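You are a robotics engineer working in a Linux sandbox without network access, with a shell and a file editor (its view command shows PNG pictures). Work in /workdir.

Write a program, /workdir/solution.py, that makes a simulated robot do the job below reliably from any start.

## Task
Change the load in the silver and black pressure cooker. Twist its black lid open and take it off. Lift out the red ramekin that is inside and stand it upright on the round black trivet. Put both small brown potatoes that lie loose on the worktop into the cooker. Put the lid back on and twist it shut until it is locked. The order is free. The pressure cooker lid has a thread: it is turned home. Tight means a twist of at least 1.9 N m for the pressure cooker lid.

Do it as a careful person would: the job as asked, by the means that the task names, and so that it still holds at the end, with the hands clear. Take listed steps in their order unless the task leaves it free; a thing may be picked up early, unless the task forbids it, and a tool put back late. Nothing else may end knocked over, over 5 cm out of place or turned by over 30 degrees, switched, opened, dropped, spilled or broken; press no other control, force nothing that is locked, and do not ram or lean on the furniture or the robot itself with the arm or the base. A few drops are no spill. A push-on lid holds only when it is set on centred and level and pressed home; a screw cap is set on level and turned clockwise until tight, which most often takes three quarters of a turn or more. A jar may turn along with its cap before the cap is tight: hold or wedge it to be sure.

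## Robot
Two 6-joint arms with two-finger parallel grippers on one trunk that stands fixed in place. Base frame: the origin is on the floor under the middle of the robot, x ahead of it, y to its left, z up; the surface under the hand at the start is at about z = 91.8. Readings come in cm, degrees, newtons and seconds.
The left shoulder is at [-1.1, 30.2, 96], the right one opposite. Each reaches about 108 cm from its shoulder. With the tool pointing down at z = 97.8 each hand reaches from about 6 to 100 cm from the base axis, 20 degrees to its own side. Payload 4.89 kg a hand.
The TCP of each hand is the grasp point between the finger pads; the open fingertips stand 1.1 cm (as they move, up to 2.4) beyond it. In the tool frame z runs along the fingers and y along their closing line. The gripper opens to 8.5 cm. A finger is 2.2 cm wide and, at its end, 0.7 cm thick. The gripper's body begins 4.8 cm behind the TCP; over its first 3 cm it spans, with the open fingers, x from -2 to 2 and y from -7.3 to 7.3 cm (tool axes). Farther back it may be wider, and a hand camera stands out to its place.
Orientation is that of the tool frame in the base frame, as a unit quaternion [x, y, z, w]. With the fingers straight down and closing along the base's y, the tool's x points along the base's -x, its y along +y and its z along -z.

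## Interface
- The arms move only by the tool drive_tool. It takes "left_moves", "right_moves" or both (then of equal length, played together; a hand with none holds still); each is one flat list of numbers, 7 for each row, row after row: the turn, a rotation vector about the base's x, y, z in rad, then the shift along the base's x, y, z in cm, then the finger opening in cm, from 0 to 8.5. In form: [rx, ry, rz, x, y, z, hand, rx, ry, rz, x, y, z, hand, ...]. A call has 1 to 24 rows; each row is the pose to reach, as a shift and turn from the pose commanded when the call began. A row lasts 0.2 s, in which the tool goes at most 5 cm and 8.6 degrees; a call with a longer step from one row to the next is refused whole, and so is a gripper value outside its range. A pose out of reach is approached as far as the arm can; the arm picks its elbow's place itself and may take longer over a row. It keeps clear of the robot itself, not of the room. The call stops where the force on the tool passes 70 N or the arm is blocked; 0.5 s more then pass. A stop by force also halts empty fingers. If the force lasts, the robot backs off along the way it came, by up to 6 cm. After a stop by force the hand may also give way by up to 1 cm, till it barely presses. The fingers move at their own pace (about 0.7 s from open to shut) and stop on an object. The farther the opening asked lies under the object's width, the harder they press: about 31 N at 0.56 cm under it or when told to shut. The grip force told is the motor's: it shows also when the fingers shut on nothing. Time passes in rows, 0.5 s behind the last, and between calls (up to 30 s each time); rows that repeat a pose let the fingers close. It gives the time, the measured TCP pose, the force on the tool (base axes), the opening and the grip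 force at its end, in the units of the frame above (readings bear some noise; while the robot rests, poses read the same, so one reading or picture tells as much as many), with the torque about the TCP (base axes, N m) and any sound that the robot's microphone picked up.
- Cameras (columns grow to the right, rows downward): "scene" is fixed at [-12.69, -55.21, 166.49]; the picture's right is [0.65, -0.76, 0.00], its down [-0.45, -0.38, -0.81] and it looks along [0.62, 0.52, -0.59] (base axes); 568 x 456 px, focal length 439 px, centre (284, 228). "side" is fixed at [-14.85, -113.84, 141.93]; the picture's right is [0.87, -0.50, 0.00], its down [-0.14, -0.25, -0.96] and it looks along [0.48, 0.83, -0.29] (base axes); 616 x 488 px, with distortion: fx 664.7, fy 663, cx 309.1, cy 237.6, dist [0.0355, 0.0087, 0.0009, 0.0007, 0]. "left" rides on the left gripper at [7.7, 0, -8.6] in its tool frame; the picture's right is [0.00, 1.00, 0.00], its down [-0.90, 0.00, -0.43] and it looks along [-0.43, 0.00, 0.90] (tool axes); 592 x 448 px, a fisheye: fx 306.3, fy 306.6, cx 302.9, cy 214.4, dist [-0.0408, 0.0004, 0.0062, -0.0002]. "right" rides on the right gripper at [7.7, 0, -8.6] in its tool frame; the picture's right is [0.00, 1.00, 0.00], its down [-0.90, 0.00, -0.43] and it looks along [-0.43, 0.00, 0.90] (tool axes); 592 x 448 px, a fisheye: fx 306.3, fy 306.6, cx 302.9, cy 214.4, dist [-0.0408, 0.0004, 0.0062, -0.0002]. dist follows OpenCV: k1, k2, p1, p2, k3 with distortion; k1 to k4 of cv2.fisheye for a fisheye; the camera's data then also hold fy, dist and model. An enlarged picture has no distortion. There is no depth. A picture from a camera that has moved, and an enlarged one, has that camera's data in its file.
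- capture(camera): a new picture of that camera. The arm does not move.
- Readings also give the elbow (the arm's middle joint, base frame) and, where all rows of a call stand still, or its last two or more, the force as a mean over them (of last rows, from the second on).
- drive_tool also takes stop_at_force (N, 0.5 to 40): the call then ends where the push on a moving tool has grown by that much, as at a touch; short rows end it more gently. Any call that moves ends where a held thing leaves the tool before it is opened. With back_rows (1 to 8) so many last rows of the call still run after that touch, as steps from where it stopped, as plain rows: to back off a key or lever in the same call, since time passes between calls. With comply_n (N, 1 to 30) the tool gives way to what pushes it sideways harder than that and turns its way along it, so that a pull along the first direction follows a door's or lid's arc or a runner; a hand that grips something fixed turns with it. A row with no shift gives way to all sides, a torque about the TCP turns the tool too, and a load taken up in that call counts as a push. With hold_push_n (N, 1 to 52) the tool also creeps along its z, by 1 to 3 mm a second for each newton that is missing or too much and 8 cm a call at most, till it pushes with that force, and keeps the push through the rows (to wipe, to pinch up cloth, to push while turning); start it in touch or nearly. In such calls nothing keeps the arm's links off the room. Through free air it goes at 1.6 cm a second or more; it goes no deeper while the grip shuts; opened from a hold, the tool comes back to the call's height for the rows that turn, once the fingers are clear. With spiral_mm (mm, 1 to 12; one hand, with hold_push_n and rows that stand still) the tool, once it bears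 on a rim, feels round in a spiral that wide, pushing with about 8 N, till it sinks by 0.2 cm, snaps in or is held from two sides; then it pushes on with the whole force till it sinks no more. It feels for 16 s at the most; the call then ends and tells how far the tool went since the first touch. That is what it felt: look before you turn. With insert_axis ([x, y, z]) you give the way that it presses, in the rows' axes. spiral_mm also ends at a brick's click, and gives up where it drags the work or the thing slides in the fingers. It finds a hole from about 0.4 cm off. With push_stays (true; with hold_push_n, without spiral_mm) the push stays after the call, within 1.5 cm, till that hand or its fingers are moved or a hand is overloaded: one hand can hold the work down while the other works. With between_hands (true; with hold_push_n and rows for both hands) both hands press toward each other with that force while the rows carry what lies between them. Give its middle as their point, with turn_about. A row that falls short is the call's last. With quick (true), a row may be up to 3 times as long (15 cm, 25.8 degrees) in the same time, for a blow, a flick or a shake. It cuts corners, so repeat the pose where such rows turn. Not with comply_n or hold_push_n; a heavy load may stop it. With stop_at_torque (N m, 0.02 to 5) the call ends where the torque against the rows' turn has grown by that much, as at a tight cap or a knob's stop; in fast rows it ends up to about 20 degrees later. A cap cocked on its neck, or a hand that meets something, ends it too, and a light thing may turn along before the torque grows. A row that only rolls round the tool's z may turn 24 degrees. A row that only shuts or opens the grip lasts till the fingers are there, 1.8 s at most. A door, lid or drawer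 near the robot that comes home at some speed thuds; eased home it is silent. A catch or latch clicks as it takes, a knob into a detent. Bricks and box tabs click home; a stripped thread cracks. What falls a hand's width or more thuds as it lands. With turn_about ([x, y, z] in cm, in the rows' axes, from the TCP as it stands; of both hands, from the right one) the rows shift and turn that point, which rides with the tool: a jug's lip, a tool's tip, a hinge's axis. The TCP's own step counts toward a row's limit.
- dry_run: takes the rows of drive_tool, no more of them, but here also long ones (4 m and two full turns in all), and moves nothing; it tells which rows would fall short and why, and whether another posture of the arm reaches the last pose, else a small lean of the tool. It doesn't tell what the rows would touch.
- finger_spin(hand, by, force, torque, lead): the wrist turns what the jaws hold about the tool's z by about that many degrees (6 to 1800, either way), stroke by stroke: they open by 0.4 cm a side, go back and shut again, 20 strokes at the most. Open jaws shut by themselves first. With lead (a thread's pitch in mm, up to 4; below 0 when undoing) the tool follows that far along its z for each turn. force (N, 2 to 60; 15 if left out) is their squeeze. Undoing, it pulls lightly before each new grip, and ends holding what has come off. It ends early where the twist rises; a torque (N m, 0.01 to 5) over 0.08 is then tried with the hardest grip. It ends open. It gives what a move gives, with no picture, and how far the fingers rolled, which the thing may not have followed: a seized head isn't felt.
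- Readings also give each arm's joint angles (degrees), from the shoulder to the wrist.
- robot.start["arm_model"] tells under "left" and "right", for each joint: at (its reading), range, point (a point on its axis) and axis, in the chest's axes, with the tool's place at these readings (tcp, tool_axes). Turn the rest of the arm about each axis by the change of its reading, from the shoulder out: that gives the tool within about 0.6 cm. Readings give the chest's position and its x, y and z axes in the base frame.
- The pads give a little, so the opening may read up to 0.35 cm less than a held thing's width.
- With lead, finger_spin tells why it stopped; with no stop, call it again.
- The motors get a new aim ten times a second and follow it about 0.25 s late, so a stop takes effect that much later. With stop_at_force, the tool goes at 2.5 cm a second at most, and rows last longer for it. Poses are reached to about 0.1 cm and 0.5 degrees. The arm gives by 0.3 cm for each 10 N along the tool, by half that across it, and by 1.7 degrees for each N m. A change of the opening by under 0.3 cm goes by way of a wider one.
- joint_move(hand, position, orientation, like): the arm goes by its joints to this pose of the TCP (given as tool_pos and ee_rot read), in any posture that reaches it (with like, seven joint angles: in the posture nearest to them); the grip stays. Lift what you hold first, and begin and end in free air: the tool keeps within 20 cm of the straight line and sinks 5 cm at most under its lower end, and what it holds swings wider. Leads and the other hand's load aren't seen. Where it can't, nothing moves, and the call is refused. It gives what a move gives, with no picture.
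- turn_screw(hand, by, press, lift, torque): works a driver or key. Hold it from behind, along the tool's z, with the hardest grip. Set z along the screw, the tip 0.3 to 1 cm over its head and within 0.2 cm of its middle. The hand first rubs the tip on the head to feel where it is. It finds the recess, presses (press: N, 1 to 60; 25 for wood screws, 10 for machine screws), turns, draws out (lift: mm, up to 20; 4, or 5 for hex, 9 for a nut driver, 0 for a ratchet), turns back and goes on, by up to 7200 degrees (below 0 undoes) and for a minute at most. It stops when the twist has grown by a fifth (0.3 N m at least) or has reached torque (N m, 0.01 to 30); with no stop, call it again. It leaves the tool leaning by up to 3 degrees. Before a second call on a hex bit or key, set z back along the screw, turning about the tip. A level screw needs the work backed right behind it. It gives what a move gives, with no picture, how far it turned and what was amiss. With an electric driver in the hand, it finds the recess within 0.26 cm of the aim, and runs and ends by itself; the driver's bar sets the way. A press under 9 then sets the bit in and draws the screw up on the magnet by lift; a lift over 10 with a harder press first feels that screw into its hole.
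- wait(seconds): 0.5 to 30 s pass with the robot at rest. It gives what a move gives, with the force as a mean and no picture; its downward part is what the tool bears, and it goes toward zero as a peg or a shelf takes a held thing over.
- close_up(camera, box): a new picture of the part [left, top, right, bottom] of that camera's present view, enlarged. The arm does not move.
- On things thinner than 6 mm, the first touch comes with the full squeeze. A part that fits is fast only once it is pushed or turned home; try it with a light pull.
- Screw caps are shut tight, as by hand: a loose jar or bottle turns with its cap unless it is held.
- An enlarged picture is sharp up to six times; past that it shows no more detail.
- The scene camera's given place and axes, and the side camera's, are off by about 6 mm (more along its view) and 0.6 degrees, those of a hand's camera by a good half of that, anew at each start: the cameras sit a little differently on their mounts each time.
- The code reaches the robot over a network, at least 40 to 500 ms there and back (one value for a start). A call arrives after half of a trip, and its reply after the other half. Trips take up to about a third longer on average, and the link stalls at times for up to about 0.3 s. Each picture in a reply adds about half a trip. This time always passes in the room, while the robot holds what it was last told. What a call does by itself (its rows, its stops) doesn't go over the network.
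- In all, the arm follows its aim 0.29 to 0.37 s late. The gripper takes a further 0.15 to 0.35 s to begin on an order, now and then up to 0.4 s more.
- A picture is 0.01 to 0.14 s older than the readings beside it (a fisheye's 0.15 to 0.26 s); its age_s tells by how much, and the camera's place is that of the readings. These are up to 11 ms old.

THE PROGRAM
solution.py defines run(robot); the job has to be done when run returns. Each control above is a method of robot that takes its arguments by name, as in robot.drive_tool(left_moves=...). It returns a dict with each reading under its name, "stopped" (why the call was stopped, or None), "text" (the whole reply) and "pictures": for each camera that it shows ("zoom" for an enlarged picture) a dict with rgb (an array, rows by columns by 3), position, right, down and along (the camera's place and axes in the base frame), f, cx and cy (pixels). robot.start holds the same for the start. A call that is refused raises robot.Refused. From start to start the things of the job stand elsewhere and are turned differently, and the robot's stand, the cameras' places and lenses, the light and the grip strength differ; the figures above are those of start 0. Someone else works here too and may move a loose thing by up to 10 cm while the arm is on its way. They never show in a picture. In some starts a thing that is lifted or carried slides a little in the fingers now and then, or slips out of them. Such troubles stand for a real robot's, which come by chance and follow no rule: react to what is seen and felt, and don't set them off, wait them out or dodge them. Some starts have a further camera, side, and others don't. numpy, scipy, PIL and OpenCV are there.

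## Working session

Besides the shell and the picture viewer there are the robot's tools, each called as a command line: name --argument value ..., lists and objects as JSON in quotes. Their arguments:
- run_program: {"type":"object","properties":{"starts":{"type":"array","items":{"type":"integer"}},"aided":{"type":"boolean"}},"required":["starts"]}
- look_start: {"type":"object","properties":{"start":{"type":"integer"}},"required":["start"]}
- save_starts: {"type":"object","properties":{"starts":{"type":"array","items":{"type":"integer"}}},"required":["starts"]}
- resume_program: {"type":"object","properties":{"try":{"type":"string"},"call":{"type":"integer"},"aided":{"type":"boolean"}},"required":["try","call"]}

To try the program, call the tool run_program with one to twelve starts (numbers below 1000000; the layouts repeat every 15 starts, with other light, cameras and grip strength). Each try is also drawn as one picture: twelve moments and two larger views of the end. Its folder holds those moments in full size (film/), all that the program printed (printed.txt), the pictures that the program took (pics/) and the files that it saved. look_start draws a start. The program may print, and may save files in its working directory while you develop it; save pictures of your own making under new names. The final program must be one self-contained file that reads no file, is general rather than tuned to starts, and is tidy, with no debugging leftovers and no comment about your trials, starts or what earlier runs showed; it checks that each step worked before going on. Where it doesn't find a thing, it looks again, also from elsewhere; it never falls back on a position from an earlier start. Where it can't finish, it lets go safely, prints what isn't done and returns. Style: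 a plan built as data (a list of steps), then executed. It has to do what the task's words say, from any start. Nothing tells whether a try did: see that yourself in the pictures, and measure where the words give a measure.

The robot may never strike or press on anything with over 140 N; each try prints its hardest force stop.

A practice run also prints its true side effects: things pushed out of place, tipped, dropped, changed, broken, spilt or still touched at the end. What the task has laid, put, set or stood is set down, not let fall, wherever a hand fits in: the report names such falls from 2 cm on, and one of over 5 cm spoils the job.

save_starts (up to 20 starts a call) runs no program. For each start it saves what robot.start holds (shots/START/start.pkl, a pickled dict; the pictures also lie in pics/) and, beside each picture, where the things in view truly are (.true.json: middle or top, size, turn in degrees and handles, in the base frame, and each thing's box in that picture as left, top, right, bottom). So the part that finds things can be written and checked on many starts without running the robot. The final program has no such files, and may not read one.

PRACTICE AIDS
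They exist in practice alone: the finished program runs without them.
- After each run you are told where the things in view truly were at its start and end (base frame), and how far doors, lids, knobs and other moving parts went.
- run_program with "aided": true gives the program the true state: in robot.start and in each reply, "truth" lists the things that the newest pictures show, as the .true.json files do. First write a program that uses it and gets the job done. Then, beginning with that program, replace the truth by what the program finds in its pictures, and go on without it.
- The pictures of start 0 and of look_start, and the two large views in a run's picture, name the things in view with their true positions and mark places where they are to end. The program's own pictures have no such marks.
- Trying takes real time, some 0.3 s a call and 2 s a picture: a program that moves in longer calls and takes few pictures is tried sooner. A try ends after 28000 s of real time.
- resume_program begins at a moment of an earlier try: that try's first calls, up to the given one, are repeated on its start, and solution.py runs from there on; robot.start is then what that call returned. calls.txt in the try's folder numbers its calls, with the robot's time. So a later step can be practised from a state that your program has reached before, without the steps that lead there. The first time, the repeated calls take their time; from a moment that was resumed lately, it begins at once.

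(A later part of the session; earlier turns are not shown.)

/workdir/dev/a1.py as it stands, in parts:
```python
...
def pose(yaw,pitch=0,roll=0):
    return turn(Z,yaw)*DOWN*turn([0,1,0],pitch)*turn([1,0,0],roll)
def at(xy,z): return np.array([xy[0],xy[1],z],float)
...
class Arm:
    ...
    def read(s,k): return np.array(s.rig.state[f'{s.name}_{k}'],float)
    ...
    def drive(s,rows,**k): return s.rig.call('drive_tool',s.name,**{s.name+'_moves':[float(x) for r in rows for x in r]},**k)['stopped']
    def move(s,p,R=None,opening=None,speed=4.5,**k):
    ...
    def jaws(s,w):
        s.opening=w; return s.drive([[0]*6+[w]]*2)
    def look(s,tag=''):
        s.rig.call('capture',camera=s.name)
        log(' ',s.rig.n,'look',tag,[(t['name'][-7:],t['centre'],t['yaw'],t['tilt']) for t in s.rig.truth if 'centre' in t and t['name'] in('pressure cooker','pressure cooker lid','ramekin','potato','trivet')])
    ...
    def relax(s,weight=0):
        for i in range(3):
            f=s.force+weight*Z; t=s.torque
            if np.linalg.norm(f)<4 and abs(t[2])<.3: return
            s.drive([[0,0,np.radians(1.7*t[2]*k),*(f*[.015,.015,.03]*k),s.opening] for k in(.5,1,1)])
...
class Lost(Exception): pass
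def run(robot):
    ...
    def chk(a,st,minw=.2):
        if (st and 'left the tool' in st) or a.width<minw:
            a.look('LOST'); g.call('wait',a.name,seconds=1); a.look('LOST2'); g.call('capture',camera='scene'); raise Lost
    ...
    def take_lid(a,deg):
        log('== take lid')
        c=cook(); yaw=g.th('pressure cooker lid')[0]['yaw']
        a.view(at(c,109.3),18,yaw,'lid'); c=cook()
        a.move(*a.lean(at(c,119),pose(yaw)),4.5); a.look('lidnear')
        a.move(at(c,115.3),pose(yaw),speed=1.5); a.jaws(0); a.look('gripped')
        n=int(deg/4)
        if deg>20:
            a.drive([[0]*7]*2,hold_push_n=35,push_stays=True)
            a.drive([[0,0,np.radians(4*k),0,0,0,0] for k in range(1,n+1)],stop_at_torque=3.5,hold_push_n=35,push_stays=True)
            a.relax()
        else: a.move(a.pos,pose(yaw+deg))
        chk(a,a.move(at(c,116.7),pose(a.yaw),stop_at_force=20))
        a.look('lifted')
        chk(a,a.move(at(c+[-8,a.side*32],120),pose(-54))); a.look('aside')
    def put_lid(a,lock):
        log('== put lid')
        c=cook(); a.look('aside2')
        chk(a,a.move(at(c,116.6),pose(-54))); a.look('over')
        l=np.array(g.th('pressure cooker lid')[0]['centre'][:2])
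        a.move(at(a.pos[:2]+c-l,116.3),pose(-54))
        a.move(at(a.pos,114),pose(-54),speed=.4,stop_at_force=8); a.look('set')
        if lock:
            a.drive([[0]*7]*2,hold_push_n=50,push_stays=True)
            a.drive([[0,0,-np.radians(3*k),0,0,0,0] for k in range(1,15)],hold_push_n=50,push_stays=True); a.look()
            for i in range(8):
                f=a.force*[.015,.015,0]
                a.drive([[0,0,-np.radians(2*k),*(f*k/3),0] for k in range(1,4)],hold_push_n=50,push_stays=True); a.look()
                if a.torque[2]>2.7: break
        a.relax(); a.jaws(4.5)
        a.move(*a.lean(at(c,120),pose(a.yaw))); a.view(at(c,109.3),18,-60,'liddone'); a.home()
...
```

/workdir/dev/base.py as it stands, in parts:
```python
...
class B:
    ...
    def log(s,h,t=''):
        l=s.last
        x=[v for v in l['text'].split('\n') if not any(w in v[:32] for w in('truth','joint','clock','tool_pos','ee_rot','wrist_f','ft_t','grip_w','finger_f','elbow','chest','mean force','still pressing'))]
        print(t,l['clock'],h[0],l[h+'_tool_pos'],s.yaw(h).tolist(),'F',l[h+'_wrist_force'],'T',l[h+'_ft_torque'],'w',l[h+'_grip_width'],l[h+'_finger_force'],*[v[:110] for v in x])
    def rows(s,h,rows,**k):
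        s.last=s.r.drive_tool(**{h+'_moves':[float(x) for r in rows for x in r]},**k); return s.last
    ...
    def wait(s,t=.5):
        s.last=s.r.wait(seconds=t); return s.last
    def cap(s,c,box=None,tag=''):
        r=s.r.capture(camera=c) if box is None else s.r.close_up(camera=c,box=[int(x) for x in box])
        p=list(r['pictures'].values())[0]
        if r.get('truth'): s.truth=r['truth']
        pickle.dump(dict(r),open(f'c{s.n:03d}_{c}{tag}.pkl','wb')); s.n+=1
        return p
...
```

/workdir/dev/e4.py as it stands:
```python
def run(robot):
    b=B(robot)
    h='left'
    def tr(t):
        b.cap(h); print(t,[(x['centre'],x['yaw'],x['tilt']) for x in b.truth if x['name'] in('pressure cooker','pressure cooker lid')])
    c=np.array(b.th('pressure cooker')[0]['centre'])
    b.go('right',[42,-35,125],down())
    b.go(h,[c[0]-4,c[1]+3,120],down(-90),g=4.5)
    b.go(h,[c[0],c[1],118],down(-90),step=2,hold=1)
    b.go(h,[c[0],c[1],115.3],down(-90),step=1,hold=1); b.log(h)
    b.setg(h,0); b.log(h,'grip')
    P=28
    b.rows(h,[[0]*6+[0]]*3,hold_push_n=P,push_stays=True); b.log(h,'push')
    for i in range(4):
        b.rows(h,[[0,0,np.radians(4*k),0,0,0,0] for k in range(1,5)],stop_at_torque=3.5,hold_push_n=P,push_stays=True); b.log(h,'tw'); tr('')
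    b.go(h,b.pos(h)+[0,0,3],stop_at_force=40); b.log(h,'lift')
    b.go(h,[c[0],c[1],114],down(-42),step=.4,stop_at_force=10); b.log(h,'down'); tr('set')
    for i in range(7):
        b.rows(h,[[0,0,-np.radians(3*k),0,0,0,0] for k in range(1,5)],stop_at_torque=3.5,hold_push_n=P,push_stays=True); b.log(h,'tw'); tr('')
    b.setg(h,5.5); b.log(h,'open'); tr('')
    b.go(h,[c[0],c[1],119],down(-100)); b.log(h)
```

```bash
cd /workdir; sed -e "s/[][(),']//g" runs/006_start0/log.txt | sed -e 's/ potato.*//; s/ trivet [0-9].*//' | cut -c1-150 | head -150
```

```text
1 2.6 l 38.09 30.03 127.96 -0.1 -22.1 0.1 F -0.1 0.2 0.3 T -0.02 -0.02 -0.01 w 8.52 0.0
  2 look survey  cooker 60.0 0.0 100.0 -90.0 0
3 5.1 r 38.04 -30.02 127.99 0.1 -21.9 -0.1 F 0.6 0.0 -0.2 T 0.01 -0.01 0.01 w 8.51 0.1
  4 look survey  cooker 60.0 0.0 100.0 -90.0 0
== take lid
5 10.2 r 59.89 -3.67 127.34 -89.8 -0.2 0.3 F 0.4 -0.4 0.5 T 0.0 -0.03 0.01 w 8.51 0.0
  6 look lid  cooker 60.0 0.0 100.0 -90.0 0
7 12.5 r 60.06 -0.11 119.14 -90.4 0.2 -0.1 F -0.2 -0.4 0.3 T -0.01 0.02 0.0 w 4.53 0.0
  8 look lidnear  cooker 60.0 0.0 100.0 -90.0 0
9 14.8 r 60.04 0.11 115.04 -89.8 -0.2 -0.1 F 1.0 -0.3 -0.3 T -0.02 0.0 -0.01 w 4.53 0.1
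10 16.9 r 59.99 0.1 115.07 -90.0 -0.2 -0.1 F -1.2 0.0 -0.4 T 0.14 -0.26 0.09 w 1.54 30.9
  11 look gripped  cooker 60.0 0.0 100.0 -90.0 0
12 18.6 r 59.99 0.1 115.06 -90.0 -0.2 0.2 F -0.6 0.6 24.5 T -0.14 0.2 0.02 w 1.54 30.4
13 22.8 r 59.73 0.28 115.08 -27.5 -0.2 0.2 F -7.1 0.4 36.7 T 0.2 0.43 -0.96 w 2.35 30.7
14 24.3 r 59.74 0.27 115.09 -28.0 -0.1 0.3 F -3.0 2.1 14.2 T 0.06 0.29 -0.26 w 2.33 30.4
15 25.8 r 59.86 0.1 115.11 -28.5 -0.1 0.0 F -3.5 -0.4 5.5 T 0.08 0.08 -0.27 w 1.56 30.4
16 27.3 r 59.84 0.14 115.11 -28.2 -0.1 0.0 F -0.4 -3.1 0.7 T 0.18 0.26 -0.07 w 1.56 30.9
17 28.9 r 60.13 0.01 116.61 -28.2 -0.1 0.0 F 0.4 -0.5 -5.0 T 0.02 0.04 -0.01 w 1.56 30.6
  18 look lifted  cooker 60.0 0.0 100.0 -90.0 0
19 32.8 r 51.82 -31.98 119.96 -54.3 0.2 -0.4 F -0.1 0.3 -6.9 T -0.01 0.0 0.02 w 1.56 30.9
  20 look aside  cooker 60.0 0.0 100.0 -90.0 0 ramekin 60.0 0.0 97.1 -90.0 0
== ramekin
21 38.8 l 57.7 -3.61 122.43 -119.2 0.3 -0.1 F -0.3 -0.2 -0.4 T 0.02 -0.02 0.0 w 8.52 0.0
22 40.0 l 57.76 -3.8 122.35 -119.7 0.3 -0.1 F 1.1 -0.2 0.5 T -0.01 0.0 0.05 w 8.52 0.2
  23 look pot  cooker 60.0 0.0 100.0 -90.0 0 ramekin 60.0 0.0 97.1 -90.0 0
24 42.2 l 59.89 0.02 112.05 -120.3 -0.4 -0.1 F -0.9 0.3 -0.7 T -0.02 -0.01 0.03 w 7.53 0.0
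  25 look potnear  cooker 60.0 0.0 100.0 -90.0 0 ramekin 60.0 0.0 97.1 -90.0 0
26 47.0 l 58.82 0.32 103.78 -120.1 15.0 -5.8 F -0.1 -0.2 -0.9 T 0.02 0.0 0.03 w 7.53 0.0
27 49.9 l 58.81 0.19 99.41 -119.7 15.1 -6.2 F -1.8 0.7 0.7 T -0.03 -0.04 0.02 w 7.53 0.0
  28 look straddle  cooker 60.0 0.0 100.0 -90.0 0 ramekin 60.1 -0.1 97.1 -90.0 0
29 52.0 l 58.82 0.19 99.4 -119.8 15.1 -6.3 F 0.0 -0.1 -0.5 T 0.01 0.02 0.01 w 5.05 0.1
30 53.5 l 58.56 0.2 99.79 -119.9 15.3 0.1 F 0.8 -0.6 -0.9 T -0.02 0.01 0.0 w 3.06 0.0
31 55.5 l 58.57 0.17 99.87 -119.9 15.3 0.6 F 0.1 -1.2 1.3 T -0.14 -0.21 -0.06 w 0.65 30.5
  32 look pinched  cooker 60.0 0.0 100.0 -90.0 0 ramekin 62.3 -1.5 97.1 -94.0 1
33 57.7 l 58.54 0.19 104.64 -119.9 15.3 -0.1 F 0.8 0.7 -0.6 T -0.01 0.05 0.05 w 0.65 30.7
34 60.0 l 58.55 0.14 115.66 -120.0 14.6 0.1 F 0.2 0.1 -1.4 T 0.03 0.1 0.01 w 0.65 30.9
  35 look up  cooker 60.0 0.0 100.0 -90.0 0 ramekin 62.1 -1.6 112.8 -94.0 2
36 64.3 l 40.99 37.61 114.86 -119.9 15.0 0.3 F 0.4 0.5 -2.6 T 0.01 0.07 0.0 w 0.65 30.9
  37 look overtrivet  cooker 60.0 0.0 100.0 -90.0 0 ramekin 44.6 35.9 112.0 -94.0 2
38 66.8 l 41.11 37.68 101.61 -120.0 15.4 -0.2 F 0.1 -0.1 -0.7 T 0.03 0.08 -0.02 w 0.65 30.7
  39 look neartrivet  cooker 60.0 0.0 100.0 -90.0 0 ramekin 44.7 36.0 98.7 -94.0 2
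40 68.5 l 40.95 37.68 99.96 -120.4 15.1 0.0 F -0.3 0.4 -1.6 T 0.0 0.08 0.01 w 0.65 31.0
41 70.8 l 40.99 37.66 98.9 -119.8 15.0 -0.1 F -0.5 0.0 -0.5 T 0.02 0.01 0.02 w 0.65 30.4 stopped in row 8 left hand: the force on the tool changed by 
  42 look setdown  cooker 60.0 0.0 100.0 -90.0 0 ramekin 44.6 36.0 96.0 -94.0 2
43 73.1 l 41.0 37.66 98.9 -119.9 15.0 0.0 F 0.2 0.4 0.7 T 0.04 0.03 -0.01 w 2.48 0.0
44 74.8 l 41.08 37.67 106.93 -119.9 15.0 0.0 F 0.6 1.0 -0.2 T 0.0 -0.03 0.03 w 2.48 0.1
45 76.7 l 42.74 32.57 116.05 -120.0 0.0 0.0 F 0.3 0.0 0.5 T -0.04 -0.01 0.02 w 8.51 0.0
  46 look ramdone  cooker 60.0 0.0 100.0 -90.0 0 ramekin 44.6 36.0 95.9 -94.0 0
47 78.8 l 44.88 35.45 124.03 -120.0 -0.1 -0.1 F 0.2 -0.4 -1.2 T -0.01 -0.01 0.0 w 8.51 0.1
48 84.5 l 37.93 29.99 127.91 -0.7 -21.8 0.4 F 0.2 -0.1 0.3 T -0.01 -0.01 0.02 w 8.51 0.1
49 85.7 l 37.94 29.98 127.91 0.0 -22.1 -0.1 F -0.3 0.5 0.7 T -0.04 0.02 -0.03 w 8.51 0.0
== put lid
  50 look aside2  cooker 60.0 0.0 100.0 -90.0 0 ramekin 44.6 36.0 95.9 -94.0 0
51 89.5 r 60.08 -0.03 116.65 -53.9 -0.1 -0.1 F -0.3 0.8 -6.3 T 0.0 0.0 0.01 w 1.56 31.2
  52 look over  cooker 60.0 0.0 100.0 -90.0 0 ramekin 44.6 36.0 95.9 -94.0 0
53 91.2 r 59.87 0.21 116.21 -53.9 0.1 -0.2 F -0.3 0.5 -7.4 T -0.01 0.0 0.01 w 1.56 30.5
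54 93.6 r 59.85 0.16 115.12 -54.4 0.0 0.3 F 1.6 -2.7 -4.9 T 0.2 0.09 -0.03 w 1.56 30.8 stopped in row 8 right hand: the force on the tool changed by a
  55 look set  cooker 60.0 0.0 100.0 -90.0 0 ramekin 44.6 36.0 95.9 -94.0 0
56 95.5 r 59.85 0.16 115.12 -54.4 -0.0 0.4 F 1.7 -0.1 -1.9 T -0.1 -0.19 -0.02 w 1.56 30.1
57 97.4 r 59.85 0.16 114.92 -54.4 -0.0 0.4 F -0.7 0.3 -0.2 T 0.01 0.0 0.0 w 4.52 0.0
58 99.0 r 59.93 -0.02 119.98 -54.4 -0.1 -0.1 F 0.8 0.2 0.3 T 0.0 0.01 -0.01 w 4.52 0.1
59 100.7 r 61.89 -3.26 127.4 -59.9 -0.1 -0.2 F -0.4 -0.1 -0.1 T -0.02 0.02 0.0 w 4.52 0.0
  60 look liddone  cooker 60.0 0.0 100.0 -90.0 0 ramekin 44.6 36.0 95.9 -94.0 0
61 104.8 r 37.94 -29.93 127.92 -0.0 -22.0 0.1 F -0.3 0.0 -0.4 T -0.05 0.0 0.01 w 8.51 0.1
== take lid
62 108.7 l 61.23 -2.17 127.46 -54.2 -3.8 1.3 F 0.1 0.5 -0.1 T -0.01 0.03 0.0 w 8.51 0.2
  63 look lid  cooker 60.0 0.0 100.0 -90.0 0 ramekin 44.6 36.0 95.9 -94.0 0
64 110.8 l 60.05 0.11 119.12 -53.7 -0.0 -0.3 F 0.3 -0.2 -0.2 T -0.02 0.0 0.0 w 4.54 0.0
  65 look lidnear  cooker 60.0 0.0 100.0 -90.0 0 ramekin 44.6 36.0 95.9 -94.0 0
66 113.0 l 59.85 -0.1 115.22 -54.2 0.1 0.1 F 0.3 -0.9 -0.6 T -0.02 0.0 0.01 w 4.54 0.1
67 115.0 l 59.96 0.01 115.23 -54.3 0.0 0.3 F 3.7 2.9 -0.2 T -0.38 -0.29 -0.06 w 1.56 30.9
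  68 look gripped  cooker 60.0 0.0 100.0 -90.0 0 ramekin 44.6 36.0 95.9 -94.0 0
69 116.9 l 60.01 -0.07 115.23 -45.6 0.0 0.0 F 5.9 -0.9 -0.5 T -0.01 -0.03 -1.01 w 1.81 30.8
70 118.4 l 59.87 -0.04 115.27 -44.3 0.1 -0.3 F -1.3 0.3 1.3 T -0.07 -0.05 0.0 w 1.54 30.9 stopped in row 2 left hand: the force on the tool changed by
  71 look lifted  cooker 59.8 0.0 100.0 -89.0 0 ramekin 44.6 36.0 95.9 -94.0 0
72 122.3 l 52.17 31.9 119.81 -53.3 -0.1 0.1 F -0.5 -1.0 -5.7 T -0.03 -0.01 0.0 w 1.54 30.8
  73 look aside  cooker 57.6 9.0 100.0 -91.0 0 ramekin 44.6 36.0 95.9 -94.0 0
==
74 124.0 r 38.07 -29.99 128.03 0.0 -22.0 0.0 F 0.4 -0.1 0.3 T 0.0 0.03 0.04 w 8.51 0.1
  75 look survey  cooker 57.6 9.0 100.0 -91.0 0 ramekin 44.6 36.0 95.9 -94.0 0
76 128.7 r 50.4 -31.19 115.95 80.0 0.2 -0.0 F 0.4 -0.4 0.2 T -0.02 -0.02 0.01 w 8.51 0.1
  77 look
78 130.6 r 49.99 -34.32 112.98 79.9 0.2 -0.0 F -0.1 -1.2 0.5 T -0.03 0.01 -0.01 w 8.51 0.0
79 132.5 r 49.69 -34.27 101.06 80.0 -0.3 -0.1 F -0.5 0.2 0.1 T 0.02 0.01 -0.02 w 8.51 0.0
  80 look potnear  cooker 57.6 9.0 100.0 -91.0 0
81 134.2 r 49.99 -34.41 99.54 80.0 0.1 0.2 F 0.2 0.7 0.3 T -0.04 0.02 0.0 w 8.51 0.1
82 137.2 r 49.94 -34.29 94.02 79.4 -0.2 -0.1 F 0.2 0.1 0.6 T 0.04 0.01 -0.01 w 8.51 0.0
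83 139.8 r 49.96 -34.28 94.04 79.4 -0.2 -0.1 F 0.6 0.4 0.4 T 0.03 -0.07 -0.03 w 5.01 30.7
  84 look grip  cooker 57.6 9.0 100.0 -91.0 0
85 143.5 r 49.89 -34.25 115.13 79.4 -0.2 0.0 F 0.3 -0.1 -0.6 T 0.01 0.01 0.04 w 5.01 30.7
  86 look up  cooker 57.6 9.0 100.0 -91.0 0
87 148.2 r 55.93 11.73 113.97 120.0 0.4 -0.1 F 0.1 -0.6 -1.5 T 0.04 -0.03 0.03 w 5.01 30.5
  88 look overpot  cooker 57.6 9.0 100.0 -91.0 0 ramekin 44.6 36.0 95.9 -94.0 0
89 150.7 r 56.13 11.71 103.97 120.0 -0.2 0.1 F 0.6 0.5 -1.1 T 0.0 0.0 -0.02 w 5.01 30.5
90 155.4 r 55.96 11.76 97.02 120.0 -0.2 0.1 F 0.8 -0.4 0.1 T 0.02 -0.01 0.0 w 5.01 30.0 stopped in row 19 right hand: the force on the tool changed by
  91 look in  cooker 57.6 9.0 100.0 -91.0 0
92 157.5 r 55.97 11.77 97.01 120.0 -0.2 0.1 F -0.8 0.4 0.0 T 0.0 0.03 0.01 w 6.55 0.1
93 160.4 r 55.99 11.81 113.89 120.0 0.1 -0.2 F -0.3 0.8 -0.4 T -0.01 -0.02 0.03 w 6.55 0.2
94 162.1 r 55.39 12.85 122.39 120.0 0.1 -0.2 F 0.3 0.1 0.1 T 0.0 0.0 -0.04 w 8.53 0.0
  95 look potdone  cooker 57.6 9.0 100.0 -91.0 0 ramekin 44.6 36.0 95.9 -94.0 0
==
96 168.2 r 38.14 -29.82 127.94 0.7 -22.1 0.1 F 0.6 -0.9 0.1 T 0.0 -0.01 0.03 w 8.53 0.2
97 169.3 r 38.06 -30.03 128.05 0.2 -22.0 0.1 F -0.1 0.1 0.3 T 0.01 -0.03 -0.01 w 8.53 0.1
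  98 look survey  cooker 57.6 9.0 100.0 -91.0 0 ramekin 44.6 36.0 95.9 -94.0 0
99 174.4 r 56.2 -41.11 115.88 88.4 0.1 0.2 F 0.2 0.2 0.7 T 0.02 0.02 0.01 w 8.53 0.1
  100 look
101 176.3 r 56.11 -44.24 113.04 88.4 -0.3 -0.2 F -0.1 -0.1 -0.6 T 0.0 0.0 -0.02 w 8.53 0.1
102 178.4 r 56.14 -44.23 100.96 88.4 -0.0 -0.2 F 0.2 -0.5 1.9 T 0.01 0.02 -0.03 w 8.53 0.0
  103 look potnear  cooker 57.6 9.0 100.0 -91.0 0
104 180.1 r 56.09 -44.21 99.63 88.4 0.4 0.2 F 0.3 0.0 0.2 T -0.02 0.0 -0.01 w 8.53 0.2
105 183.2 r 56.03 -44.23 94.75 88.4 -0.0 -0.3 F -1.3 0.2 1.3 T -0.04 -0.12 0.07 w 8.53 0.3 stopped in row 3 right hand: the force on the tool changed 
106 185.8 r 55.99 -44.21 94.75 88.5 -0.2 -0.1 F 0.5 -0.6 -0.8 T -0.01 0.04 0.02 w 5.76 30.4
  107 look grip  cooker 57.6 9.0 100.0 -91.0 0
108 189.5 r 56.15 -44.2 115.05 88.5 -0.2 -0.1 F -0.3 -0.4 -0.3 T 0.03 0.0 0.03 w 5.76 30.6
  109 look up  cooker 57.6 9.0 100.0 -91.0 0
110 195.6 r 58.94 1.03 113.92 -44.5 0.3 -0.1 F 0.4 -0.9 -0.9 T -0.01 0.0 -0.03 w 5.76 30.8
111 197.7 r 59.2 6.18 113.89 -60.3 0.1 0.1 F -0.9 -0.2 -1.2 T -0.02 0.0 -0.01 w 5.76 30.3
  112 look overpot  cooker 57.6 9.0 100.0 -91.0 0 ramekin 44.6 36.0 95.9 -94.0 0
113 200.2 r 59.25 6.33 104.04 -59.7 0.1 -0.1 F -0.5 0.3 -0.7 T -0.02 -0.02 -0.03 w 5.76 30.8
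114 204.6 r 59.17 6.23 97.72 -60.3 -0.5 -0.1 F -0.2 0.6 1.5 T -0.01 0.03 -0.01 w 5.76 30.1 stopped in row 18 right hand: the force on the tool changed
  115 look in  cooker 57.6 9.0 100.0 -91.0 0
116 206.9 r 59.18 6.23 97.72 -60.3 -0.5 -0.1 F -0.3 0.8 -0.4 T 0.0 0.02 0.0 w 7.25 0.2
117 209.8 r 59.14 6.19 113.87 -59.7 0.1 0.1 F -0.5 0.5 0.1 T 0.0 0.0 0.01 w 7.25 0.1
118 211.6 r 59.75 5.4 122.41 -59.7 0.1 0.2 F 0.0 1.1 0.8 T -0.01 -0.01 -0.04 w 8.49 0.0
  119 look potdone  cooker 57.6 9.0 100.0 -91.0 0
120 215.9 r 38.21 -30.09 128.03 -0.4 -22.1 -0.1 F -0.3 0.6 -0.9 T 0.02 0.01 0.01 w 8.49 0.2
== put lid
  121 look aside2  cooker 57.6 9.0 100.0 -91.0 0
122 219.0 l 57.68 8.97 116.67 -54.3 0.2 -0.2 F -0.6 0.5 -6.9 T -0.01 -0.01 0.0 w 1.54 31.0
  123 look over  cooker 57.6 9.0 100.0 -91.0 0 ramekin 44.6 36.0 95.9 -94.0 0
124 220.7 l 57.59 9.01 116.3 -53.6 0.1 0.4 F -0.1 -0.9 -6.5 T -0.01 -0.01 0.0 w 1.54 30.8
125 222.9 l 57.59 8.91 115.28 -53.7 -0.2 0.2 F 0.2 -0.7 -7.4 T -0.08 -0.17 -0.01 w 1.54 30.4 stopped in row 8 left hand: the force on the tool changed
  126 look set  cooker 57.6 9.0 100.0 -91.0 0 ramekin 44.6 36.0 95.9 -94.0 0
127 224.6 l 57.59 8.91 115.28 -53.7 -0.1 0.3 F -0.4 0.4 19.4 T 0.09 0.27 -0.01 w 1.54 31.0
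128 228.3 l 57.55 8.77 115.07 -93.5 -0.4 0.6 F -1.5 -4.9 43.0 T 0.1 0.45 1.38 w 1.95 30.8
  129 look   cooker 57.6 9.0 100.0 -91.0 0 ramekin 44.6 36.0 95.9 -94.0 0
130 230.2 l 57.57 8.7 115.06 -99.1 -0.4 0.6 F 0.6 -7.4 42.2 T 0.18 0.45 1.51 w 2.18 30.6
  131 look   cooker 57.6 9.0 100.0 -91.0 0 ramekin 44.6 36.0 95.9 -94.0 0
132 232.1 l 57.56 8.65 115.05 -105.0 -0.3 0.6 F -1.6 -5.5 43.5 T 0.05 0.45 1.66 w 2.28 30.5
  133 look   cooker 57.6 9.0 100.0 -91.0 0 ramekin 44.6 36.0 95.9 -94.0 0
134 234.0 l 57.53 8.6 115.05 -110.8 -0.4 0.7 F -0.1 -4.8 42.9 T 0.07 0.46 1.82 w 2.4 31.0
  135 look   cooker 57.6 9.0 100.0 -91.0 0 ramekin 44.6 36.0 95.9 -94.0 0
136 235.9 l 57.53 8.47 115.03 -116.2 -0.3 0.5 F -2.0 -5.2 41.6 T 0.11 0.44 2.03 w 2.69 30.9
  137 look   cooker 57.6 9.0 100.0 -91.0 0 ramekin 44.6 36.0 95.9 -94.0 0
138 237.8 l 57.53 8.48 115.01 -122.2 -0.2 0.4 F -2.8 -2.2 43.9 T 0.13 0.47 2.06 w 2.85 30.8
  139 look   cooker 57.6 9.1 100.0 -93.0 0 ramekin 44.6 36.0 95.9 -94.0 0
140 239.7 l 57.55 8.48 115.0 -129.3 -0.1 0.3 F 0.1 -1.3 41.9 T 0.16 0.44 1.49 w 2.98 30.2
  141 look   cooker 57.7 9.1 100.0 -99.0 0 ramekin 44.6 36.0 95.9 -94.0 0
142 241.6 l 57.5 8.49 115.0 -133.8 0.0 0.3 F -1.0 -1.8 44.8 T 0.13 0.47 2.11 w 3.01 31.1
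  143 look   cooker 57.7 9.1 100.0 -103.0 0 ramekin 44.6 36.0 95.9 -94.0 0
```

```bash
cd /workdir; sed -e "s/[][(),']//g" runs/006_start12/log.txt | sed -E 's/ (potato|trivet|ramekin)( -?[0-9.]+){5}//g' | cut -c1-150 | sed -n '/^12[2-9]/,$p' | head -28
cat > dev/e5.py <<'E'
def run(robot):
    import sys; sys.stdout=open('log.txt','w')
    b=B(robot)
    h='left'
    def tr(t):
        b.cap(h); print(t,[(x['centre'],x['yaw'],x['tilt']) for x in b.truth if x['name'] in('pressure cooker','pressure cooker lid')])
    P=50
    b.rows(h,[[0]*6+[0]]*4,hold_push_n=P,push_stays=True); b.log(h,'push')
    for T in(1.6,2.0,2.3,2.6,2.9,3.2):
        b.rows(h,[[0,0,-np.radians((2 if T<1.9 else 1)*k),0,0,0,0] for k in range(1,25)],stop_at_torque=T-b.last[h+'_ft_torque'][2],hold_push_n=P,push_stays=True); b.log(h,f'tw{T}'); tr('')
        b.wait(1); b.log(h,'wait')
    sys.stdout.flush()
E
cat dev/base.py dev/e5.py > solution.py
```

```text
122 209.9 l 67.07 5.04 116.65 -54.3 -0.1 -0.1 F 0.2 -0.5 -6.4 T -0.02 -0.02 0.0 w 1.55 38.9
  123 look over  cooker 67.1 5.1 100.0 -86.0 0 ker lid 67.0 5.0 113.3 -54.0 1
124 211.4 l 67.2 5.19 116.25 -53.7 -0.1 -0.1 F 0.0 -0.1 -6.4 T -0.01 0.0 -0.03 w 1.55 38.9
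125 213.5 l 67.13 5.13 115.33 -53.7 0.1 -0.1 F -0.8 -0.2 -6.3 T 0.07 0.13 -0.04 w 1.55 38.8 stopped in row 7 left hand: the force on the tool changed 
  126 look set  cooker 67.1 5.2 100.0 -86.0 0 ker lid 67.1 5.2 112.0 -54.0 0
127 215.0 l 67.13 5.13 115.33 -53.6 0.1 0.1 F 1.4 -3.7 17.2 T 0.13 0.28 0.02 w 1.55 39.3
128 218.6 l 67.11 5.09 115.09 -93.2 -0.2 0.9 F 1.6 -4.6 44.0 T 0.03 0.26 1.49 w 1.9 38.7
  129 look   cooker 67.1 5.2 100.0 -86.0 0 ker lid 67.1 5.2 111.9 -85.0 0
130 220.3 l 67.11 5.06 115.08 -98.8 -0.1 0.8 F -0.2 -3.6 42.9 T 0.02 0.46 1.7 w 1.97 39.1
  131 look   cooker 67.1 5.2 100.0 -86.0 0 ker lid 67.1 5.2 111.9 -89.0 0
132 222.1 l 67.13 5.0 115.05 -104.5 -0.1 1.1 F -1.3 -4.6 42.9 T 0.04 0.41 1.81 w 2.07 38.7
  133 look   cooker 67.1 5.2 100.0 -86.0 0 ker lid 67.1 5.2 111.9 -92.0 0
134 223.8 l 67.11 4.92 115.07 -110.2 -0.2 1.3 F 2.6 -5.3 43.5 T 0.05 0.4 2.08 w 2.35 39.0
  135 look   cooker 67.1 5.2 100.0 -86.0 0 ker lid 67.1 5.2 111.9 -92.0 0
136 225.5 l 67.12 4.78 115.04 -115.6 -0.2 1.0 F -0.5 -5.7 43.5 T 0.08 0.42 2.31 w 2.64 38.9
  137 look   cooker 67.1 5.2 100.0 -86.0 0 ker lid 67.1 5.2 111.9 -92.0 0
138 227.2 l 67.13 4.86 115.01 -121.4 0.0 0.7 F -0.9 -2.2 44.3 T 0.03 0.42 2.45 w 2.76 38.7
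  139 look   cooker 67.2 5.3 100.0 -90.0 0 ker lid 67.2 5.3 111.9 -96.0 0
140 228.9 l 67.09 4.83 115.0 -128.6 0.1 0.4 F -0.8 -2.5 43.4 T 0.08 0.45 1.86 w 2.82 38.3
  141 look   cooker 67.2 5.3 100.0 -96.0 0 ker lid 67.2 5.3 111.9 -102.0 0
142 230.6 l 67.0 4.85 115.01 -133.0 0.1 0.6 F -2.5 -0.8 42.4 T 0.04 0.4 2.51 w 2.88 38.7
  143 look   cooker 67.2 5.3 100.0 -100.0 0 ker lid 67.2 5.3 111.9 -106.0 0
144 232.3 l 66.98 4.83 115.0 -138.8 0.2 0.4 F -1.7 -0.6 43.3 T 0.28 0.45 2.65 w 2.92 38.5
  145 look   cooker 67.2 5.3 100.0 -105.0 0 ker lid 67.2 5.3 111.9 -111.0 0
146 234.0 l 66.98 4.84 115.0 -138.3 0.1 0.1 F -2.6 0.1 18.0 T 0.18 0.29 0.63 w 2.91 39.1
147 235.4 l 67.0 4.87 115.01 -136.9 -0.0 0.1 F -3.0 0.7 8.7 T 0.11 0.24 0.65 w 2.78 38.5
148 236.9 l 67.0 4.88 115.02 -136.1 -0.0 0.1 F -0.8 2.3 4.7 T 0.06 0.09 0.7 w 2.79 38.8
149 238.9 l 67.04 4.91 115.04 -136.3 -0.0 0.1 F -0.2 0.7 -0.5 T 0.0 0.0 -0.02 w 4.53 0.0
```

resume_program --try "006_start0" --call 126 --aided true

```text
start 0: the program ran to its end; ended at 278 s after 19 calls; force stops 0; side effects: pressure cooker was pushed out of place; pressure cooker/cap is still touched; picture: runs/007_start0/film.png
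truly, at the start (base frame, cm): pressure cooker middle [60.0, 0.0, 100.0], turned -90.0 degrees; trivet top [44.7, 35.5, 93.6], turned -172.0 degrees; potato middle [56.1, -44.2, 93.5], turned -10.0 degrees; potato middle [49.9, -34.3, 93.9], turned 61.0 degrees; pressure cooker lid middle [60.0, 0.0, 111.9], turned -90.0 degrees; cooker cook key middle [49.0, 2.3, 96.2], slid to -0.0 (shut 0.0, open 0.2); cooker off key middle [49.0, -2.3, 96.2], slid to -0.0 (shut 0.0, open 0.2); pressure cooker cord middle [64.0, -23.9, 94.7]; pressure cooker plug middle [67.0, -27.0, 92.9], turned -90.0 degrees; trivet middle [44.7, 35.5, 92.7], turned -172.0 degrees
truly, at the end (base frame, cm): pressure cooker middle [58.3, 9.0, 100.0], turned -134.0 degrees; ramekin middle [44.6, 36.0, 95.9], turned -94.0 degrees; trivet top [44.7, 35.5, 93.6], turned -172.0 degrees; potato middle [57.5, 5.9, 96.5], turned 159.0 degrees; potato middle [59.2, 12.1, 96.9], turned 59.0 degrees; pressure cooker lid middle [58.3, 9.0, 111.9], turned -135.0 degrees; cooker off key middle [48.8, 14.9, 96.2], slid to -0.0 (shut 0.0, open 0.2); cooker cook key middle [51.9, 18.2, 96.2], slid to -0.0 (shut 0.0, open 0.2); pressure cooker cord middle [51.3, -13.4, 94.5]; pastry brush middle [65.0, 33.0, 92.4], turned -86.0 degrees; pressure cooker plug middle [54.2, -17.4, 92.9], turned -94.0 degrees; whisk middle [74.0, 28.0, 94.5], turned -88.0 degrees; trivet middle [44.7, 35.5, 92.7], turned -172.0 degrees; linen drawer middle [57.5, 3.6, 77.0], slid to 0.0 (shut 0.0, open 40.0); cheese bowl middle [96.0, 8.0, 95.2], turned -90.0 degrees
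truly, parts that move: cooker cook key slides from 0 (shut) to 2 (open) mm: -0 at the start, -0 to -0 on the way, -0 at the end; cooker off key slides from 0 (shut) to 2 (open) mm: -0 at the start, -0 to -0 on the way, -0 at the end; linen drawer slides from 0 (shut) to 400 (open) mm: 0 at the start, 0 to 0 on the way, 0 at the end; end drawer slides from 0 (shut) to 400 (open) mm: 0 at the start, 0 to 0 on the way, 0 at the end; cutlery drawer slides from 0 (shut) to 400 (open) mm: 0 at the start, 0 to 0 on the way, 0 at the end
```

```bash
cd /workdir; sed -e "s/[][(),']//g" runs/007_start0/log.txt | cut -c1-160
```

```text
push 225.0 l 57.58 8.93 115.25 -53.9 -1.0 0.5 F -1.4 1.4 39.6 T 0.04 0.04 0.2 w 1.56 30.9
tw1.6 232.4 l 57.58 8.75 115.08 -96.8 -0.4 0.4 F -3.1 -0.4 -3.2 T 0.04 0.06 0.38 w 2.05 30.7 stopped in row 24 left hand: the torque grew by the amount asked; t
 57.6 9.0 100.0 -91.0 0 57.6 9.0 112.0 -85.0 0
wait 234.5 l 57.57 8.75 115.08 -96.3 -0.5 0.5 F -3.4 -0.7 -4.0 T 0.02 0.04 0.41 w 2.05 30.4
tw2.0 241.6 l 57.55 8.53 115.04 -114.3 -0.4 0.8 F -3.5 -0.2 -2.2 T 0.01 0.04 0.43 w 2.56 30.5 stopped in row 22 left hand: the torque grew by the amount asked; 
 57.6 9.0 100.0 -91.0 0 57.6 9.0 111.9 -92.0 0
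wait 243.8 l 57.54 8.54 115.04 -113.8 -0.4 0.8 F -3.5 -0.8 -3.7 T 0.04 0.02 0.54 w 2.56 30.6
tw2.3 247.7 l 57.53 8.44 115.05 -118.2 -0.3 0.9 F -1.5 -1.2 -3.2 T 0.03 0.09 0.56 w 2.8 30.5 stopped in row 10 left hand: the torque grew by the amount asked; t
 57.6 9.0 100.0 -91.0 0 57.6 9.0 111.9 -92.0 0
wait 249.8 l 57.52 8.45 115.06 -117.7 -0.2 1.0 F -4.0 -1.9 -2.9 T -0.03 0.04 0.57 w 2.77 30.7
tw2.6 255.0 l 57.57 8.47 115.04 -125.0 -0.1 1.1 F -3.8 -0.8 -2.0 T -0.03 0.12 0.59 w 3.07 30.8 stopped in row 13 left hand: the torque grew by the amount asked;
 57.6 9.1 100.0 -94.0 0 57.6 9.1 111.9 -95.0 0
wait 257.1 l 57.56 8.48 115.05 -124.8 -0.1 1.1 F -2.5 0.4 -2.6 T -0.02 0.05 0.64 w 3.01 30.9
tw2.9 267.6 l 57.67 8.39 115.01 -145.4 0.2 1.3 F -0.8 -2.2 43.3 T 0.45 0.5 2.43 w 3.32 30.4
 58.0 9.1 100.0 -110.0 0 58.0 9.1 111.9 -112.0 0
wait 269.8 l 57.67 8.39 115.01 -145.4 0.2 1.3 F -1.0 -1.5 42.2 T 0.4 0.49 2.47 w 3.32 30.8
tw3.2 275.5 l 57.71 8.43 115.0 -169.6 0.2 1.1 F -0.7 -0.1 42.4 T 0.35 0.48 2.28 w 3.37 30.8
 58.3 9.0 100.0 -134.0 0 58.3 9.0 111.9 -135.0 0
wait 277.6 l 57.71 8.43 115.0 -169.6 0.2 1.1 F -0.8 0.3 42.4 T 0.38 0.46 2.32 w 3.37 30.3
```

```bash
cd /workdir
python - <<'E'
s=open('dev/a1.py').read()
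s=s.replace("""        else: a.move(a.pos,pose(yaw+deg))
        chk(a,a.move(at(c,116.7),pose(a.yaw),stop_at_force=20))
""","""        for i in range(4):
            chk(a,a.move(at(c,116.7),pose(a.yaw),stop_at_force=20))
            if a.pos[2]>116.2: break
""")
i=s.index("            a.drive([[0]*7]*2,hold_push_n=50"); j=s.index("        a.relax(); a.jaws(4.5)")
s=s[:i]+"""            a.drive([[0]*7]*4,hold_push_n=52,push_stays=True)
            for i in range(3):
                if a.drive([[0,0,-np.radians((3,.6,.6)[i]*k),0,0,0,0] for k in range(1,25)],hold_push_n=52,push_stays=True,stop_at_torque=2.45-a.torque[2]): break
            a.look('locked')
"""+s[j:]
open('dev/a1.py','w').write(s)
E
cp dev/a1.py solution.py; cat > dev/v.sh <<'E'
#!/bin/bash
# v.sh run from to
sed -e "s/[][(),']//g" /workdir/runs/$1/log.txt | awk -v a=$2 -v b=$3 '{if($1+0>0)n=$1; if(n>=a&&n<=b)print}' | cut -c1-${4:-170}
E
chmod +x dev/v.sh
```

```text
(no output)
```

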